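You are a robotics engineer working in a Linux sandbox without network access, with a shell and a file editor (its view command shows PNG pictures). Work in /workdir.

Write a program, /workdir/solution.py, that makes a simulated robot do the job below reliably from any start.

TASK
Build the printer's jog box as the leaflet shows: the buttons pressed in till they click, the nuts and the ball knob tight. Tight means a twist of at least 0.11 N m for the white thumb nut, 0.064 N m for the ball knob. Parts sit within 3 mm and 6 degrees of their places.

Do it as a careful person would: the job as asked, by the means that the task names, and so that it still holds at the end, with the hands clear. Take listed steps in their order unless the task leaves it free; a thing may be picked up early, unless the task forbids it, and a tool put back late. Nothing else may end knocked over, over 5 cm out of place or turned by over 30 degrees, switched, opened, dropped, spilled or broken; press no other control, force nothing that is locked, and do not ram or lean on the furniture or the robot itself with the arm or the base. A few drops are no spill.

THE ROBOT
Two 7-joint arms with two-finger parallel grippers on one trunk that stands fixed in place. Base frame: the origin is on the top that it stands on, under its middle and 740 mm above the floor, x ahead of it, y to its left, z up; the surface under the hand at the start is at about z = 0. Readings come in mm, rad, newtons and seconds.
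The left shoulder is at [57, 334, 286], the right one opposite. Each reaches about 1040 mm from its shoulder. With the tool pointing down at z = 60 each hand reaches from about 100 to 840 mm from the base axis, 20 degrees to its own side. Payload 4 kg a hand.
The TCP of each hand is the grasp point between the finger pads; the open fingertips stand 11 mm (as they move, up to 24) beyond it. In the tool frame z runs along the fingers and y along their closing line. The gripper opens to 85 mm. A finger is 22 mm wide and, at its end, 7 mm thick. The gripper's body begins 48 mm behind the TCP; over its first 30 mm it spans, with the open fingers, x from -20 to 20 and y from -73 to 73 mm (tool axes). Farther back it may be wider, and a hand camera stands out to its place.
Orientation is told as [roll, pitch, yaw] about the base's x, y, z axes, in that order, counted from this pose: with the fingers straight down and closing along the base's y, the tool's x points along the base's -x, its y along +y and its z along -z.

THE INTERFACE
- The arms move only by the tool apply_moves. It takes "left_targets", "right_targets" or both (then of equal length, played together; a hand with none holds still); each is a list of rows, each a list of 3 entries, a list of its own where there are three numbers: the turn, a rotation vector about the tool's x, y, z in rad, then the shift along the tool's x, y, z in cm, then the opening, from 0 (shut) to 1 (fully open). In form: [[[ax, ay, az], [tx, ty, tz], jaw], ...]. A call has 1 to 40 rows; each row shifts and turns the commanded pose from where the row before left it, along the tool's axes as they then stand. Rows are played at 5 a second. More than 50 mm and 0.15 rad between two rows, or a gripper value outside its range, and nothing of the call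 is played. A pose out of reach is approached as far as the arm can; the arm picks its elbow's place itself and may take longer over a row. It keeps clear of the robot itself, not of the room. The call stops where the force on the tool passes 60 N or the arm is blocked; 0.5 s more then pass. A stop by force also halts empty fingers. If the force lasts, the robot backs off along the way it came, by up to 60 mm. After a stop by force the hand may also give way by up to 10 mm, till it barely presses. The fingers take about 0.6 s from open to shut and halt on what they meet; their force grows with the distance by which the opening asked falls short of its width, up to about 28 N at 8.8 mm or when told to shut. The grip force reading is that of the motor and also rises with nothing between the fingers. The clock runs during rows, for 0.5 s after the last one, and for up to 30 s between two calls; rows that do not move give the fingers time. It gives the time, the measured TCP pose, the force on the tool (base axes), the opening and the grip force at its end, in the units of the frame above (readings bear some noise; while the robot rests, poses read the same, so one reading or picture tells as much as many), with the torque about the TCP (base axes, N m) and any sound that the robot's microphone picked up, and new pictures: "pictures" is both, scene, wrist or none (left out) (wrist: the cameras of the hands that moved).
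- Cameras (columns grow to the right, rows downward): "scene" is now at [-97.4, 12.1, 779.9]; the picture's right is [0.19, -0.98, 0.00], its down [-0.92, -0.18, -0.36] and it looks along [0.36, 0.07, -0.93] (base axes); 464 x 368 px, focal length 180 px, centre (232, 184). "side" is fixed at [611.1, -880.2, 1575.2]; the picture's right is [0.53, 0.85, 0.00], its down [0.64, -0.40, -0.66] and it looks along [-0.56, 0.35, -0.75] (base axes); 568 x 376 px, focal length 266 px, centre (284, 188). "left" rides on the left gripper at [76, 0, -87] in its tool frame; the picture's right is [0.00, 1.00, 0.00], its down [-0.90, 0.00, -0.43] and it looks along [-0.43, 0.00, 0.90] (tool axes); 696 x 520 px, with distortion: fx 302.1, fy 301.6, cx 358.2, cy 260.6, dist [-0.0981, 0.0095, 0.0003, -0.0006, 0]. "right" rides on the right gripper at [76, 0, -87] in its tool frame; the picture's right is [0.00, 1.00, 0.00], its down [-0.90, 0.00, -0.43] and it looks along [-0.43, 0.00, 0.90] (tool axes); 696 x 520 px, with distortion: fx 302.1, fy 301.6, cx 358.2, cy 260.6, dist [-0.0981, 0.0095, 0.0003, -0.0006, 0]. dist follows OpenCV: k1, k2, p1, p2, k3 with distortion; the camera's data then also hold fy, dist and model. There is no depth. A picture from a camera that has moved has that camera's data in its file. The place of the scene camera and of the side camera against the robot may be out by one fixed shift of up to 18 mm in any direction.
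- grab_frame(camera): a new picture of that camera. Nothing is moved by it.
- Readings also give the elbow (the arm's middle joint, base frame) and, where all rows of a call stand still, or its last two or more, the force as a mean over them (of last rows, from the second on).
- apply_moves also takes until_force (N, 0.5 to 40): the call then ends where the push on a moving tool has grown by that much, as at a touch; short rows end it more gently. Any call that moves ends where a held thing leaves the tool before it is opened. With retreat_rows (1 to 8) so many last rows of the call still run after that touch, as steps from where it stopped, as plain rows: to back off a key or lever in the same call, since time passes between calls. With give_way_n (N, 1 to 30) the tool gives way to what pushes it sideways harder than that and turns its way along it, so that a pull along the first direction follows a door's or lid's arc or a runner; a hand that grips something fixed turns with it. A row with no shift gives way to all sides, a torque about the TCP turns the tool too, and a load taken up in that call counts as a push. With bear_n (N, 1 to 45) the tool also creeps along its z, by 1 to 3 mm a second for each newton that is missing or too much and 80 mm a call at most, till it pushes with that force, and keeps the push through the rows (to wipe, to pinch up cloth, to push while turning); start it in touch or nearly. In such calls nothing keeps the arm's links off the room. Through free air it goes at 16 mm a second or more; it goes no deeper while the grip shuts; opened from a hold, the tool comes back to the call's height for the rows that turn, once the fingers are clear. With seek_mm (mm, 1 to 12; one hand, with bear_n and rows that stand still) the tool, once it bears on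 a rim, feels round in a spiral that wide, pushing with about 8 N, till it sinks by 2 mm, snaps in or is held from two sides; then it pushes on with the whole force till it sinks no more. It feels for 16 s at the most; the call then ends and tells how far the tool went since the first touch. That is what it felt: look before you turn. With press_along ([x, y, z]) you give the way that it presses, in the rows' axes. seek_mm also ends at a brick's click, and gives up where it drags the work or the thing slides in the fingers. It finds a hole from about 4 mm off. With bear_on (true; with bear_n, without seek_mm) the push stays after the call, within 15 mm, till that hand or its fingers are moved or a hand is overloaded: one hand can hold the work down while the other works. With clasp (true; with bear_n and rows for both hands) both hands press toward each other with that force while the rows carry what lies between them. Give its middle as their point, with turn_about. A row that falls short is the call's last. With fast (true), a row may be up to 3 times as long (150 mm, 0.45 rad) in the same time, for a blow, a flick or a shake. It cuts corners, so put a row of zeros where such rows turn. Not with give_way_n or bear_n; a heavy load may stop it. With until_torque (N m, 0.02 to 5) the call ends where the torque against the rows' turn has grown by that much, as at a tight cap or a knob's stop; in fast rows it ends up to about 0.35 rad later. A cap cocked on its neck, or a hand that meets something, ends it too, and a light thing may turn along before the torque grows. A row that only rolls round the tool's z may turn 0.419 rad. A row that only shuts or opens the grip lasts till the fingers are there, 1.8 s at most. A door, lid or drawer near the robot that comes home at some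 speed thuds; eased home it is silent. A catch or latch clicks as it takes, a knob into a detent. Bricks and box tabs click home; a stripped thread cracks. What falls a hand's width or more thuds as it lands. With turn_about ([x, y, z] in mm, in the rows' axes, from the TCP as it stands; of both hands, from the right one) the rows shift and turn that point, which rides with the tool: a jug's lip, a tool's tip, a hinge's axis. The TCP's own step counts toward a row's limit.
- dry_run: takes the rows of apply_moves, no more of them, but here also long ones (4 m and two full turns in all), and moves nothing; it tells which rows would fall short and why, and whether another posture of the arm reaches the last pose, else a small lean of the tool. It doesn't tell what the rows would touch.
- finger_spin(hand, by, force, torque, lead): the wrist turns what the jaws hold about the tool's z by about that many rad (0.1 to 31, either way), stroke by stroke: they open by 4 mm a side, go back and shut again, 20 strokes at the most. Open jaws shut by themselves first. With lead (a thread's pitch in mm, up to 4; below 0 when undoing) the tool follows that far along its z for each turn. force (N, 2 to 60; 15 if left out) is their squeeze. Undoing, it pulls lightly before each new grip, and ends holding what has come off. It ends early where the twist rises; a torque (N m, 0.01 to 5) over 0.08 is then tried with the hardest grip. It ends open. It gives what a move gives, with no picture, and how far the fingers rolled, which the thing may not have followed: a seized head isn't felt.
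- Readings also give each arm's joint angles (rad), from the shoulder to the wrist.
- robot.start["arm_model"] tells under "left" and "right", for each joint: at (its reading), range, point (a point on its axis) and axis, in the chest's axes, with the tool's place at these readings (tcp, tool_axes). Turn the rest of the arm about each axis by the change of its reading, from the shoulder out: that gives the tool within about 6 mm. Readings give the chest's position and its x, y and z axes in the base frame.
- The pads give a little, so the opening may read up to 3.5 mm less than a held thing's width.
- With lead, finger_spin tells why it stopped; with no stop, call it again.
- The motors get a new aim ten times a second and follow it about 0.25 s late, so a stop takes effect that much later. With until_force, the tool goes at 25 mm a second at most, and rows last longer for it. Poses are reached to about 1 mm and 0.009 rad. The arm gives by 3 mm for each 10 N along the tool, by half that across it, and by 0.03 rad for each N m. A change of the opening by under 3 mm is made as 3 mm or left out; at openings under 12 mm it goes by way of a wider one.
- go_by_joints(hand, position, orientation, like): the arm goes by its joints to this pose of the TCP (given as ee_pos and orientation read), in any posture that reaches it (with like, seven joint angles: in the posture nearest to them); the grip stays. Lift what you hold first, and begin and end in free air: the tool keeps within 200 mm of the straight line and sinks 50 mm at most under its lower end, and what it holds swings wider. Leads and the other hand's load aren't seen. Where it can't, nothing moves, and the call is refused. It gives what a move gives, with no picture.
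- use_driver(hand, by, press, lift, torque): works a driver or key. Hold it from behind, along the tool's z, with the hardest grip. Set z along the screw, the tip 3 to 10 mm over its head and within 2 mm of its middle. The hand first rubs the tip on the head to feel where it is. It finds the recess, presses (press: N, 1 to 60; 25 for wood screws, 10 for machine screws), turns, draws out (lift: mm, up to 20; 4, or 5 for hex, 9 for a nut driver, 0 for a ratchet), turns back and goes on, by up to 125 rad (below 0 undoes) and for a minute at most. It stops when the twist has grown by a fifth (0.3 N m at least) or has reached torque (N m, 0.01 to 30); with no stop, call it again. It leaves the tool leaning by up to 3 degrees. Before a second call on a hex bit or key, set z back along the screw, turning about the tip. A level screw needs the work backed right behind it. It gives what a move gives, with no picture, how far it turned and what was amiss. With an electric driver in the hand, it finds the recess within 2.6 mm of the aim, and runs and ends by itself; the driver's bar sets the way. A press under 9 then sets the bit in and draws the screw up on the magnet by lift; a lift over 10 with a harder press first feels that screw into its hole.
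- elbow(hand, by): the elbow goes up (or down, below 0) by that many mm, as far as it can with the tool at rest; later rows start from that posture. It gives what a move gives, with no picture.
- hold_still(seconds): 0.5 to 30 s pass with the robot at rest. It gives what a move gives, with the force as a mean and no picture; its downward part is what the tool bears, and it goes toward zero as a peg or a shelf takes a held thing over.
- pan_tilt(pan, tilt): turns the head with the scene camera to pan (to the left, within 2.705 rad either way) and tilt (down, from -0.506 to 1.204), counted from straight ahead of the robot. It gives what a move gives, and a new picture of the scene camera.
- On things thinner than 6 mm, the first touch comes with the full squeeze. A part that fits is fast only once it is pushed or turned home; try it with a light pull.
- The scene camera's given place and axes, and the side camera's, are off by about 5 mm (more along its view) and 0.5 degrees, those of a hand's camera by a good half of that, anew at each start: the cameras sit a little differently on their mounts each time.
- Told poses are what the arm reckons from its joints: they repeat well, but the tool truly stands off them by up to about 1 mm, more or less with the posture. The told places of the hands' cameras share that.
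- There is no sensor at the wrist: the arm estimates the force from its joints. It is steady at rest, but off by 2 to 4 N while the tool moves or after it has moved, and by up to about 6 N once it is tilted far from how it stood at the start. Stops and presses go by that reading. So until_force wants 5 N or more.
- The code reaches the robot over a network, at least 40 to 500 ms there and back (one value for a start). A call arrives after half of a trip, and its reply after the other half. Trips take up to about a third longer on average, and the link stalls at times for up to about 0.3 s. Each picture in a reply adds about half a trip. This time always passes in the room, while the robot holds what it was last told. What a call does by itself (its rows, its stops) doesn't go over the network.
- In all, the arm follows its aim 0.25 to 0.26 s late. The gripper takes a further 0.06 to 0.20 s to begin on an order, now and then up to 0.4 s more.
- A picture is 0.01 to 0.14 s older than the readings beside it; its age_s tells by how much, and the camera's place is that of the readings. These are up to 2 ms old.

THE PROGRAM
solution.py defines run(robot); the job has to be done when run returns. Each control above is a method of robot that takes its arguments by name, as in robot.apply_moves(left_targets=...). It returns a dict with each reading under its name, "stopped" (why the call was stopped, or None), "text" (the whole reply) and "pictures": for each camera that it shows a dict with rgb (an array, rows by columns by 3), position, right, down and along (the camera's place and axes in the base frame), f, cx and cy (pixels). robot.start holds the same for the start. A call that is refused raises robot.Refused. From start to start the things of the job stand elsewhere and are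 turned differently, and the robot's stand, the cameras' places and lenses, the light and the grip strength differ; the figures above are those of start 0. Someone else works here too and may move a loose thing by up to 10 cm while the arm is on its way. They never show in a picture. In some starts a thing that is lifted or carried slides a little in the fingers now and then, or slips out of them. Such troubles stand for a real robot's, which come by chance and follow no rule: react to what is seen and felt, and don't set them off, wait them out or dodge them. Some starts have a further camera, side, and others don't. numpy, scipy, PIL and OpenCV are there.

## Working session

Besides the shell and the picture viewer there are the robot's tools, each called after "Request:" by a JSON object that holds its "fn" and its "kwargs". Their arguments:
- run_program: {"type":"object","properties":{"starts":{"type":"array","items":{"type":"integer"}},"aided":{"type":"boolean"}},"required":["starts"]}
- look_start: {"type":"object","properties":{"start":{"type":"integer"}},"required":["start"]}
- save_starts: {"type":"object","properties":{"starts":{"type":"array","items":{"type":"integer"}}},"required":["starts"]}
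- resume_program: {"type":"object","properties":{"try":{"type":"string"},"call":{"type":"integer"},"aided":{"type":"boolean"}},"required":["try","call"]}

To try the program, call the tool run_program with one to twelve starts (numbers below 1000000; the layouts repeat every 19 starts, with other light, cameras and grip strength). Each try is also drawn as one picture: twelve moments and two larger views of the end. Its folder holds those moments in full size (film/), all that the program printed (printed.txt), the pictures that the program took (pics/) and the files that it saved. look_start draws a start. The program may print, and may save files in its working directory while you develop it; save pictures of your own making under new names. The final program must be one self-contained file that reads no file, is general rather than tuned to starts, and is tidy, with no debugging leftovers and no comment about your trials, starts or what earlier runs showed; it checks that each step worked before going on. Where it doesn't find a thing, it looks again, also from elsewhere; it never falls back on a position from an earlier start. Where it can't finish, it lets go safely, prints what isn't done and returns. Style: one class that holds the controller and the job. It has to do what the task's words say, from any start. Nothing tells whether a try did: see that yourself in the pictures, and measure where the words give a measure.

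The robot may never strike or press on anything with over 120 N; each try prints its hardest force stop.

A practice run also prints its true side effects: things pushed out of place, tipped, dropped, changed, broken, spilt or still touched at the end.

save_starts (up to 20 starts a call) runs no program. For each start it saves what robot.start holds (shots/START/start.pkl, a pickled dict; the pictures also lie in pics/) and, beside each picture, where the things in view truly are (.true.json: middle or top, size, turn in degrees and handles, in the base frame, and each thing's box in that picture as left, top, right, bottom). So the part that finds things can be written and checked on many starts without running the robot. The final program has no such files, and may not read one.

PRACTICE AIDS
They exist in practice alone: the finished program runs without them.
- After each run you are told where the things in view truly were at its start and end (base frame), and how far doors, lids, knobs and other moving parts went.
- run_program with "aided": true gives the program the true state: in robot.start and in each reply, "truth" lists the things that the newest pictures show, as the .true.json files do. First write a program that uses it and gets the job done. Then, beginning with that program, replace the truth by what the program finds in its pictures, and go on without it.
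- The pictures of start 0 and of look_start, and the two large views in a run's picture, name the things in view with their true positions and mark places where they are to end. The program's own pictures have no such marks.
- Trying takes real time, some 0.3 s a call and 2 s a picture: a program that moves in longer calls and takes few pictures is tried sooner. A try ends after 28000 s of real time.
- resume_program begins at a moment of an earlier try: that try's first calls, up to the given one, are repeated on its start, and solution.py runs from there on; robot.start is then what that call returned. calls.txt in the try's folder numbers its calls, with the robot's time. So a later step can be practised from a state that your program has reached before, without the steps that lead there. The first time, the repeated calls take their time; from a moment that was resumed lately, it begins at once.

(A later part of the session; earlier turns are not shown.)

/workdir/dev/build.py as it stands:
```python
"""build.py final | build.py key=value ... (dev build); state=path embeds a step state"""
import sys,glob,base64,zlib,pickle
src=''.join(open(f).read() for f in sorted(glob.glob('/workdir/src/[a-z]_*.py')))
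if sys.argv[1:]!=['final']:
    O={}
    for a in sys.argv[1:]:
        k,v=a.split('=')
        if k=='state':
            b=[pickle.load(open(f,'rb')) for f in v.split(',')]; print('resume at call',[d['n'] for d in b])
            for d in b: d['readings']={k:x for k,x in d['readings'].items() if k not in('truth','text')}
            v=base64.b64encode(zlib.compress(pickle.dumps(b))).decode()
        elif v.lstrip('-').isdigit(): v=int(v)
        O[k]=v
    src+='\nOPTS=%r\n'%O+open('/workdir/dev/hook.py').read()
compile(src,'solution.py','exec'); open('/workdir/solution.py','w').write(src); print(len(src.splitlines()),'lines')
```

View /workdir/runs/023_start72/film.png

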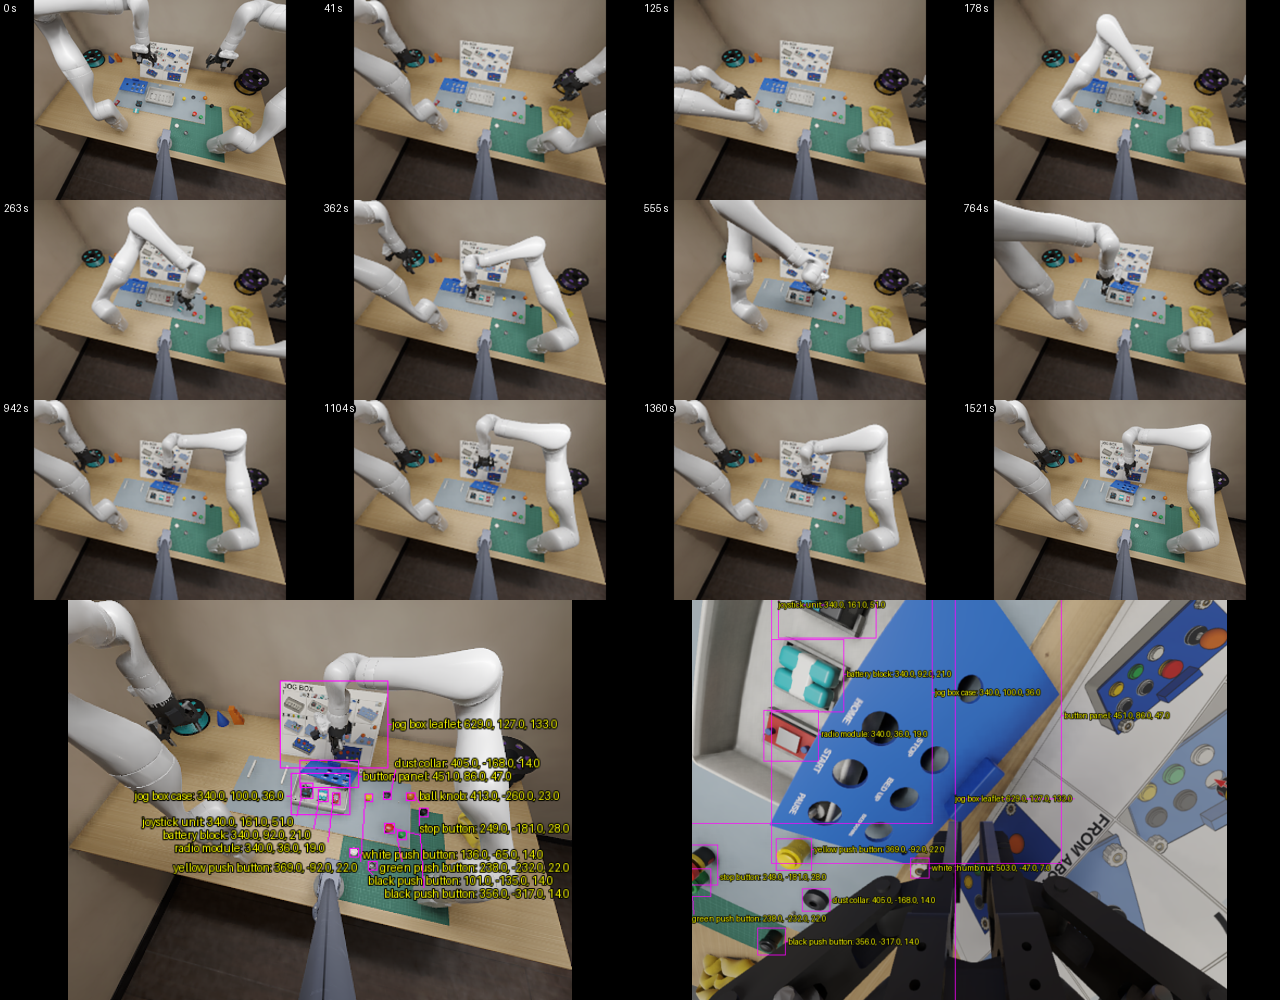

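```bash
cd /workdir; cat src/c_fitting.py src/d_finding.py
```

```text
# ---------------------------------------------------------------- pictures

# Chroma (two numbers), its spread along and across that hue, log brightness and its spread.
PAINTS = {
    'board': (-0.023, -0.031, 0.006, 0.004, 0.0, 0.24), 'wood': (0.051, 0.105, 0.016, 0.007, -0.08, 0.25),
    'mat': (-0.142, -0.033, 0.018, 0.010, -0.37, 0.2), 'white': (0.001, 0.002, 0.010, 0.005, 0.08, 0.3),
    'black': (-0.003, -0.004, 0.025, 0.016, -0.85, 0.28), 'dark': (0.01, 0.01, 0.08, 0.06, -1.2, 0.22),
    'blue': (-0.082, -0.206, 0.06, 0.014, -0.15, 0.25),
    'teal': (-0.16, -0.09, 0.05, 0.016, -0.2, 0.35), 'green': (-0.2, 0.032, 0.07, 0.016, -0.4, 0.35),
    'yellow': (0.042, 0.25, 0.08, 0.013, -0.25, 0.35), 'orange': (0.2, 0.27, 0.07, 0.03, -0.33, 0.25),
    'red': (0.3, 0.16, 0.11, 0.022, -0.38, 0.3)}
GROUNDS = ('board', 'wood', 'mat', 'blue', 'case')
LOOKS_LIKE = {'white': ('white', 'case'), 'metal': ('white', 'case', 'black'), 'brass': ('wood', 'yellow'),
              'cyan': ('teal',), 'print': ('white', 'case', 'blue')}
TONES = np.array([[0.3, 0.5, 0.2], [1, -1, 0], [0.5, 0.5, -1]], np.float32)


def paint_odds(colours):
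    """Likelihood of each paint for white-balanced colours."""
    red, green, blue = np.moveaxis(colours.astype(np.float32), -1, 0)
    total = red + green + blue + 60
    first, second, light = (red - green) / total, ((red + green) / 2 - blue) / total, np.log(total / 450)
    grain, odds = (1.5 / total) ** 2, []
    for a, b, along, across, mean, spread in PAINTS.values():
        cos, sin = (float(value) for value in unit(np.array([a, b])))
        along, across = along ** 2 + grain, across ** 2 + grain
        miss = (((first - a) * cos + (second - b) * sin) ** 2 / along
                + ((second - b) * cos - (first - a) * sin) ** 2 / across)
        bright = np.exp(-0.5 * np.minimum(((light - mean) / spread) ** 2, 25))
        odds.append((1 + miss / 5) ** -3.5 * bright / (np.sqrt(along * across) * spread))
    return np.array(odds)


def white_balance(views):
    """Channel gains under which a camera's pictures show the known paints best."""
    colours = np.concatenate([cv2.blur(view.rgb, (3, 3))[::9, ::9][view.clear[::9, ::9] > 0] for view in views])
    colours = colours[::max(1, len(colours) // 2500)]
    gains = np.full(3, 150 / np.percentile(colours.mean(1), 75))
    for step in (0.02, 0.004):
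        steps = np.exp(np.arange(-9, 10) * step)
        trials = [gains * [a, 1, b] / np.cbrt(a * b) for a in steps for b in steps]
        gains = max(trials, key=lambda trial: np.log(paint_odds(colours * trial).sum(0) + 30).sum())
    return gains.astype(np.float32)


def make_view(picture, hand, tool, width):
    axes = np.c_[picture['right'], picture['down'], picture['along']]
    told = frame(picture['position'], Rotation.from_matrix(axes).as_matrix())
    rgb = np.asarray(picture['rgb'], np.uint8)
    view = Record(hand=hand, tool=tool, width=width, told=told, pose=told, blockers=[], shares=None,
                  focal=np.array([picture['f'], picture.get('fy', picture['f'])]),
                  centre=np.array([picture['cx'], picture['cy']]), dist=np.array(picture.get('dist', np.zeros(5))),
                  rgb=rgb, clear=np.zeros(rgb.shape[:2], np.float32), on_case=np.False_)
    view.clear[4:-4, 4:-4] = 1
    hide(view, finger_solids(width), tool, 10)
    return view


def adjust(view, mount, gains):
    """Applies what is known of the camera's mount and colour cast."""
    view.pose = view.told @ offset(mount)
    colours = cv2.GaussianBlur(view.rgb * gains, (0, 0), 0.7)
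    view.tones = colours @ TONES.T
    odds = paint_odds(colours)
    view.shares = dict(zip(PAINTS, (255 * odds / (odds.sum(0) + 1)).astype(np.uint8)))
    view.shares['black'] += view.shares.pop('dark')
    view.clear[4:-4, 4:-4] = 1
    hide(view, finger_solids(view.width), view.tool, 2)


def changed(view, **fields):
    return Record(**{**vars(view), **fields})


def hide(view, solids, pose, margin):
    """Takes what these solids cover out of the part of the picture that is used."""
    for solid in solids:
        corners = carry(pose, solid.corners)
        corners = corners[(corners - view.pose[:3, 3]) @ view.pose[:3, 2] > 0]
        if len(corners) > 2:
            outline = cv2.convexHull(np.round(project(view, corners)).astype(np.int32))
            cv2.fillConvexPoly(view.clear, outline, 0)
            cv2.polylines(view.clear, [outline], True, 0, 2 * margin)


def project(view, points):
    local = (points - view.pose[:3, 3]) @ view.pose[:3, :3]
    depth = np.maximum(local[..., 2], np.hypot(local[..., 0], local[..., 1]) / 2.2 + 1e-6)
    x, y = local[..., 0] / depth, local[..., 1] / depth
    k1, k2, p1, p2, k3 = view.dist
    r = x * x + y * y
    radial = 1 + r * (k1 + r * (k2 + r * k3))
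    bent = np.stack([x * radial + 2 * p1 * x * y + p2 * (r + 2 * x * x),
                     y * radial + p1 * (r + 2 * y * y) + 2 * p2 * x * y], -1)
    return bent * view.focal + view.centre


def sample(image, pixels):
    """Values of an image at any array of pixel places; 0 outside it."""
    flat = pixels.reshape(-1, 2).astype(np.float32)
    grid = np.concatenate([flat, np.zeros((256 - len(flat) % 256, 2), np.float32)]).reshape(-1, 256, 2)
    values = cv2.remap(image, grid, None, cv2.INTER_LINEAR)
    return values.reshape(-1, *image.shape[2:])[:len(flat)].reshape(pixels.shape[:-1] + image.shape[2:])


# ---------------------------------------------------------------- fitting shapes to edges

def edge_points(body, which, part):
    start, end = body.edges[which, 0], body.edges[which, 1]
    return start + (end - start) * part[:, None]


def blocked(body, pose, points, eye):
    """Which points a body hides from the eye."""
    points, eye = carry(invert(pose), points), carry(invert(pose), eye)
    ways = unit(eye - points)
    near = norm(np.cross(body.middle - points, ways)) < body.radius
    enter, leave = ray_depths(body.solids, points[near], ways[near], inset=0.1)
    near[near] = ((enter < leave) & (leave > 1.5)).any(0)
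    return near


def contour(body, pose, view, most=260):
    """Points on the edges of a body that show in a view, with their outward normals in the picture."""
    eye = carry(invert(pose), view.pose[:3, 3])
    start, end, one, other = body.edges.transpose(1, 0, 2)
    sight = eye - start
    front = (one * sight).sum(1) > 0, (other * sight).sum(1) > 0
    shown = (front[0] != front[1]) | (body.sharp & front[0])
    length = shown * norm(np.cross(end - start, unit(sight))) / norm(sight) * view.focal[0]
    total = np.cumsum(length)
    stops = np.arange(0.7, total[-1], max(1.5, total[-1] / most))
    which = np.searchsorted(total, stops)
    part = 1 - (total[which] - stops) / length[which]
    local = edge_points(body, which, part)
    sight = unit(eye - local)
    outward = unit(np.cross((end - start)[which], sight))
    outward *= np.where((outward * (one + other)[which]).sum(1) < 0, -1, 1)[:, None]
    enter, leave = ray_depths(body.solids, local, sight, inset=0.1)
    seen = ~((enter < leave) & (leave > 0)).any(0)
    enter, leave = ray_depths(body.solids, local + 0.5 * outward, sight)
    outer = ~(enter < leave).any(0)
    first, second = (normals[which] @ pose[2, :3] for normals in (one, other))
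    both = (front[0] & front[1])[which]
    outward = np.where(both[:, None], unit(np.cross(sight, (end - start)[which])), outward)
    brighter = np.where(both, (first - second) * np.sign(((one - other)[which] * outward).sum(1)),
                        1 - np.where(front[0][which], first, second))
    points = carry(pose, local)
    pixels = project(view, points)
    tangent = unit(project(view, carry(pose, local + 0.1 * unit(end - start)[which])) - pixels)
    normal = tangent[:, ::-1] * [1, -1]
    aside = project(view, carry(pose, local + outward)) - pixels
    normal *= np.where((normal * aside).sum(1) < 0, -1, 1)[:, None]
    seen &= sample(view.clear, pixels) > 0.99
    for blocker, blocker_pose in view.blockers:
        if blocker is not body:
            seen &= ~blocked(blocker, blocker_pose, points, view.pose[:3, 3])
    return Record(points=local[seen], pixels=pixels[seen], normal=normal[seen], outer=outer[seen],
                  brighter=(np.round(brighter) * ~outer)[seen], paints=set(body.skin.paints) & set(view.shares))


def nearest_edges(view, line, reach):
    """Offset to the likeliest edge along each normal, and a weight for it."""
    steps = np.arange(-reach - 1.5, reach + 1.6, 0.5)
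    places = line.pixels[:, None] + steps[:, None] * line.normal[:, None]
    tangent = line.normal[:, None, ::-1] * [1, -1]
    colour = sum(sample(view.tones, places + side * tangent) for side in (-1.2, 0, 1.2)) / 3
    strength = norm(colour[:, 2:] - colour[:, :-2]) / (colour[..., 0].mean(1, keepdims=True) + 40)
    left, middle, right, steps = strength[:, :-2], strength[:, 1:-1], strength[:, 2:], steps[2:-2]
    merit = (middle >= left) * (middle > right) * np.minimum(middle, 0.08 + 0.2 * middle)
    if len(line.paints) == 1:
        merit *= np.where(line.brighter[:, None] * (colour[:, 3:-1, 0] - colour[:, 1:-3, 0]) < 0, 0.2, 1)
    if line.paints:
        paint = sum(sample(view.shares[name], places) / 255 for name in line.paints)
        merit *= np.where(line.outer[:, None], np.clip(0.3 + 2 * (paint[:, :-4] - paint[:, 4:]), 0.1, 1), 1)
    merit *= np.exp(-0.5 * (steps / (0.6 * reach)) ** 2) * (sample(view.clear, places[:, 2:-2]) > 0.5)
    best = np.arange(len(merit)), merit.argmax(1)
    left, middle, right = left[best], middle[best], right[best]
    miss = steps[best[1]] + 0.25 * (right - left) / np.maximum(2 * middle - left - right, 1e-6)
    weight = (merit[best] > 0) * middle ** 2 / (middle ** 2 + 0.04 ** 2)
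    return np.where(weight > 0, miss, 0), weight


def fit(scene, spread, reaches, most=260):
    """Finds the numbers for which the edges of scene(numbers) lie on those in the pictures.

    scene gives a list of (body, pose, view); spread is how far each number may be from zero.
    """
    spread = np.maximum(spread, 1e-5)
    numbers = np.zeros(len(spread))
    for reach in reaches:
        items = scene(numbers)
        lines = [contour(*item, most) for item in items]
        found = [nearest_edges(item[2], line, reach) for item, line in zip(items, lines)]
        miss, weight = (np.concatenate(column) for column in zip(*found))
        weight *= np.concatenate([np.where(line.outer, 1.0, 0.6) for line in lines])
        slopes = []
        for step in np.diag(spread * 1e-3):
            moved = [project(view, carry(pose, line.points)) - line.pixels
                     for (_, pose, view), line in zip(scene(numbers + step), lines)]
            slopes.append(np.concatenate([(m * line.normal).sum(1) for m, line in zip(moved, lines)]) * 1e3)
        slopes, change = np.array(slopes).T, np.zeros(len(spread))
        for _ in range(5):
            trust = 0.5 * weight / (1 + ((miss - slopes @ change) / (0.3 * reach)) ** 2) ** 2
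            change = np.linalg.solve(slopes.T * trust @ slopes + np.eye(len(spread)),
                                     slopes.T @ (trust * miss) - numbers / spread)
        numbers += change * spread
    return numbers


def refine(body, pose, views, spread, reaches=(4, 3, 2, 2), most=260):
    """The pose fitted to the edges in the views; spread tells how far it may shift and turn."""
    def moved(numbers):
        return nudge(pose, numbers[:3], numbers[3:], body.middle)

    return moved(fit(lambda numbers: [(body, moved(numbers), view) for view in views], spread, reaches, most))


def edge_support(body, pose, views):
    """Share of a body's edges that the pictures bear out."""
    hits, count = 0.0, 20.0
    for view in views:
        line = contour(body, pose, view)
        miss, weight = nearest_edges(view, line, 2)
        worth = np.where(line.outer, 1.0, 0.5)
        hits, count = hits + (worth * weight * np.exp(-0.5 * (miss / 0.8) ** 2)).sum(), count + worth.sum()
    return hits / count


# ---------------------------------------------------------------- finding shapes by their paints

def evidence(body, view):
    """For each paint of a body, how far each pixel speaks for it (1) or against it (-1).

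    White may be a glint on the body, unless the case is behind it.
    """
    paints, index = np.unique(body.skin.paints, return_inverse=True)
    shares = {**view.shares, 'white': view.shares['white'] * ~view.on_case, 'case': view.shares['white'] * view.on_case}
    layers = []
    for paint in paints:
        worth = {name: -0.15 for name in shares}
        worth.update({name: 0.3 for name in paints if name in worth})
        worth.update({name: -0.3 if paint == 'metal' else -1 for name in GROUNDS})
        worth.update({name: 1 for name in LOOKS_LIKE.get(paint, [paint])})
        layers.append(sum(shares[name] * np.float32(value / 255) for name, value in worth.items()))
    glint = shares['white'] * np.float32(('white' not in paints) / 255)
    return Record(view=view, layers=np.array(layers + [glint]) * view.clear, index=index)


def overlap(body, poses, proof):
    """For each pose: the area in pixels on which the picture agrees with the body, and the area in view."""
    skin, view = body.skin, proof.view
    axes, origins = poses[:, :3, :3], poses[:, :3, 3]
    sight = view.pose[:3, 3] - origins - axes @ body.middle
    eyes = unit(np.einsum('hji,hj->hi', axes, sight))
    area = np.maximum(eyes @ skin.normals.T, 0) * skin.shown[(eyes @ SIGHTS.T).argmax(1)]
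    area *= (view.focal[0] / norm(sight))[:, None] ** 2
    pixels = project(view, skin.spots @ axes.transpose(0, 2, 1) + origins[:, None])
    columns, rows = np.moveaxis(np.clip(pixels + 0.5, 0, np.array(view.clear.shape[::-1]) - 1).astype(int), -1, 0)
    mirrors = unit(unit(sight) + Z)
    shiny = np.einsum('hji,hj->hi', axes, mirrors) @ skin.normals.T > 0.9
    agreement = proof.layers[proof.index, rows, columns] + 0.8 * shiny * proof.layers[-1, rows, columns]
    return (area * agreement).sum(1), (area * view.clear[rows, columns]).sum(1)


def climb(body, poses, views, spread, rounds, batch, grounds=None):
    """Moves poses at random, and resting if there are grounds, toward a better overlap; gives the best."""
    proofs, chance = [evidence(body, view) for view in views], np.random.default_rng(0)
    scales = [norm(view.pose[:3, 3] - carry(poses[0], body.middle)) / view.focal[0] for view in views]

    def merit(trials):
        return sum(overlap(body, trials, proof)[0] * scale for proof, scale in zip(proofs, scales))

    poses = np.array(poses)
    merits = merit(poses)
    for number in range(rounds):
        best = np.argsort(-merits)[:max(6, batch >> (number + 1))]
        poses, merits, tries = poses[best], merits[best], batch // len(best)
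        steps = chance.normal(size=(len(best) * tries, 6)) * spread * 0.72 ** number
        steps *= chance.random(steps.shape) < 0.7
        trials = nudge(np.repeat(poses, tries, axis=0), steps[:, :3], steps[:, 3:], body.middle)
        if grounds:
            trials = rested(body, trials, grounds)
        found = merit(trials).reshape(len(best), tries)
        better = found.max(1) > merits
        poses[better] = trials.reshape(len(best), tries, 4, 4)[np.arange(len(best)), found.argmax(1)][better]
        merits = np.maximum(merits, found.max(1))
    return poses[merits.argmax()]


def likeness(body, pose, views):
    """How well both the paints and the edges in the views bear a pose out, from 0 to 1."""
    agreed, shown = sum(np.concatenate(overlap(body, pose[None], evidence(body, view))) for view in views)
    return max(agreed, 0) / (shown + 100) * edge_support(body, pose, views)


def patchiness(views, paint, radius, grid):
    """For each place of a grid, how well the views show a patch of a paint with this radius, in steps of the grid."""
    total, count = 0, 0.3
    for view in views:
        pixels = project(view, grid)
        seen = sample(view.clear, pixels)
        share = sample(view.shares[paint], pixels) * seen / 255
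        inner, outer, inner_seen, outer_seen = (cv2.GaussianBlur(image, (0, 0), size * radius)
                                                for image in (share, seen) for size in (0.55, 1.7))
        weight = np.maximum(2 * inner_seen - 1, 0) * unit(view.pose[:3, 3] - grid)[..., 2] ** 2
        total = total + weight * (inner / (inner_seen + 1e-3) - 1.5 * outer / (outer_seen + 1e-3))
        count = count + weight
    return total / count


def blobs(views, body, how, grounds):
    """Places over the grounds where the views show a patch like a part, best first, and how strong each is."""
    step, level = 3.0, min(body.middle[2] + 3, 25)
    grid = np.stack(np.meshgrid(np.arange(15, 720, step), np.arange(-660, 660, step), [0], indexing='ij'), -1)[:, :, 0]
    floor, tops = grounds[0][cells(grid)], cv2.dilate(grounds[1], np.ones((11, 11)))[cells(grid)]
    grids = [grid + (level + floor + np.clip(tops - floor, 0, 45) * share)[..., None] * Z for share in (0, 0.4, 1)]
    responses = np.array([[worth * patchiness(views, paint, how.radius / step, grid) for paint, worth in how.paints]
                          for grid in grids], np.float32).max(1)
    response, places = responses.max(0), np.choose(responses.argmax(0)[..., None], grids)
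    peaks = (response >= cv2.dilate(response, np.ones((9, 9)))) & (response > 0.04)
    return places[peaks][np.argsort(-response[peaks])], -np.sort(-response[peaks])


def views_of(place, views, most=4):
    """The nearest views that show a place and what is round it."""
    ring = place + 15 * np.array([X, Y, -X, -Y])
    showing = [view for view in views if sample(view.clear, project(view, ring)).min() > 0.5]
    return sorted(showing, key=lambda view: norm(view.pose[:3, 3] - place))[:most]


def centred(body, axes, places):
    """Poses of a body, turned so, with its middle at these places."""
    return frame(places - axes @ body.middle, axes)


def hover(body, poses, ground):
    """How far a body in these poses is clear of the ground."""
    spots = carry(poses, body.skin.spots)
    return (spots[..., 2] - ground[cells(spots)]).min(-1)


def dropped(body, poses, ground):
    return nudge(poses, -hover(body, poses, ground)[..., None] * Z)


def rested(body, poses, grounds):
    """The poses raised out of the floor, or lowered on to the highest that may bear them."""
    floor, tops = (hover(body, poses, ground) for ground in grounds)
    return nudge(poses, np.clip(0, -floor, -tops)[..., None] * Z)


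def find_flat(body, views, height, xs, ys):
    """Pose of a large thing that stands level at a known height."""
    guesses = [frame((x, y, height)) for x in xs for y in ys]
    pose = climb(body, guesses, views, [15, 15, 0, 0, 0, 0.1], rounds=8, batch=96)
    return refine(body, pose, views, [8, 8, 0, 0, 0, 0.04], (10, 6, 4, 3))


def find_fallen(body, views, xs, ys, grounds):
    """Pose of a large flat thing that may lie turned and aslant."""
    places = np.array(list(itertools.product(xs, ys, (BOARD_TOP, 50))))
    guesses = frame(places[:, None], turn(np.outer(YAWS[:6], Z))).reshape(-1, 4, 4)
    pose = climb(body, guesses, views, [20, 20, 15, 0.15, 0.15, 0.2], rounds=10, batch=192, grounds=grounds)
    poses = [refine(body, pose @ frame(axes=turn(spin * Z)), views, [8, 8, 8, 0.1, 0.1, 0.1], (16, 12, 8, 5, 3, 2))
             for spin in (0, np.pi)]
    return max(poses, key=lambda pose: likeness(body, pose, views))


def recognise(body, place, axes, views, grounds, give):
    """Pose of a small part that rests near a place with about one of these sets of axes; its tilt may give so much."""
    low = dropped(body, centred(body, axes, place), grounds[0])
    play = -hover(body, low, grounds[1])
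    guesses = np.concatenate([low] + [nudge(low, np.outer(np.minimum(play, most), Z))[play > least]
                                      for least, most in ((3, 8), (14, 50))])
    pose = climb(body, guesses, views, [5, 5, 4, give, give, 0.2], rounds=7, batch=48, grounds=grounds)
    return refine(body, pose, views, [2, 2, min(1 + play.mean() / 6, 3), give, give, 0.15], (5, 4, 3, 2, 2))


def tipped(angles, yaws=YAWS, spins=(0,)):
    """Axes that are turned about their own z, then tipped toward each yaw."""
    return Rotation.from_euler('ZYZ', list(itertools.product(yaws, angles, spins))).as_matrix()


def study(body, how, place, grounds, views):
    """Pose and likeness of a small part in close views; it is taken for upright unless they speak against it."""
    ways = [(tipped([0]), 0, 1.15)]
    if how.lying:
        spins, sides = (YAWS, YAWS[::3]) if how.length else ((0,), (0,))
        for yaws in YAWS.reshape(6, 2):
            ways += [(tipped([0.2, 0.45, 0.75], yaws, spins), 0.12, 1), (tipped([how.lying], yaws, sides), 0.01, 1)]
            ways += [(tipped([1.2], yaws, spins), 0.12, 0.9)] * bool(how.length)
        ways += [(tipped([np.pi]), 0.1 * bool(how.length), 0.9)]
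        ways += [(tipped([angle], spins=spins), 0.15, 0.9) for angle in (1.1, 1.35, 1.8, 2.2, 2.7)]

    def rated(pose, trust):
        borne = norm((rested(body, pose, grounds) - pose)[:3, 3]) < 3.5
        return likeness(body, pose, views) * trust * borne, pose, trust

    found = [rated(recognise(body, place, axes, views, grounds, give), trust) for axes, give, trust in ways]
    score, pose, trust = max(found, key=lambda entry: entry[0])
    if how.length and tilt(pose) > 0 and 0.08 < score < 0.45:
        for jolt in np.random.default_rng(0).normal(size=(24, 6)) * [3, 3, 3, 0.15, 0.15, 0.15]:
            trial = nudge(pose, jolt[:3], jolt[3:], body.middle)
            trial = refine(body, trial, views, [4, 4, 4, 0.2, 0.2, 0.2], (12, 8, 5, 3, 2))
            score, pose, trust = max((score, pose, trust), rated(trial, trust), key=lambda entry: entry[0])
    if 0 < tilt(pose) < 0.09 and how.lying:
        pose = refine(body, nudge(pose, spin=swing(pose[:3, 2], Z), pivot=body.middle), views, [2, 2, 1, 0, 0, 0.1])
    return pose, score
```

```bash
cd /workdir; python dev/build.py final; wc -l solution.py; grep -n -i -E "truth|pickle|open\(|DEV|debug|start [0-9]" solution.py; python -m pyflakes solution.py 2>&1 | head; python -c "
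import ast,sys
ast.parse(open('solution.py').read()); print('ok')"; awk 'length>120' solution.py | wc -l; md5sum solution.py; cp solution.py dev/final_024.py
```

```text
1831 lines
1831 solution.py
python3.13: No module named pyflakes
ok
0
5ce4d881b315dbf34b5b593a2e621619  solution.py
```

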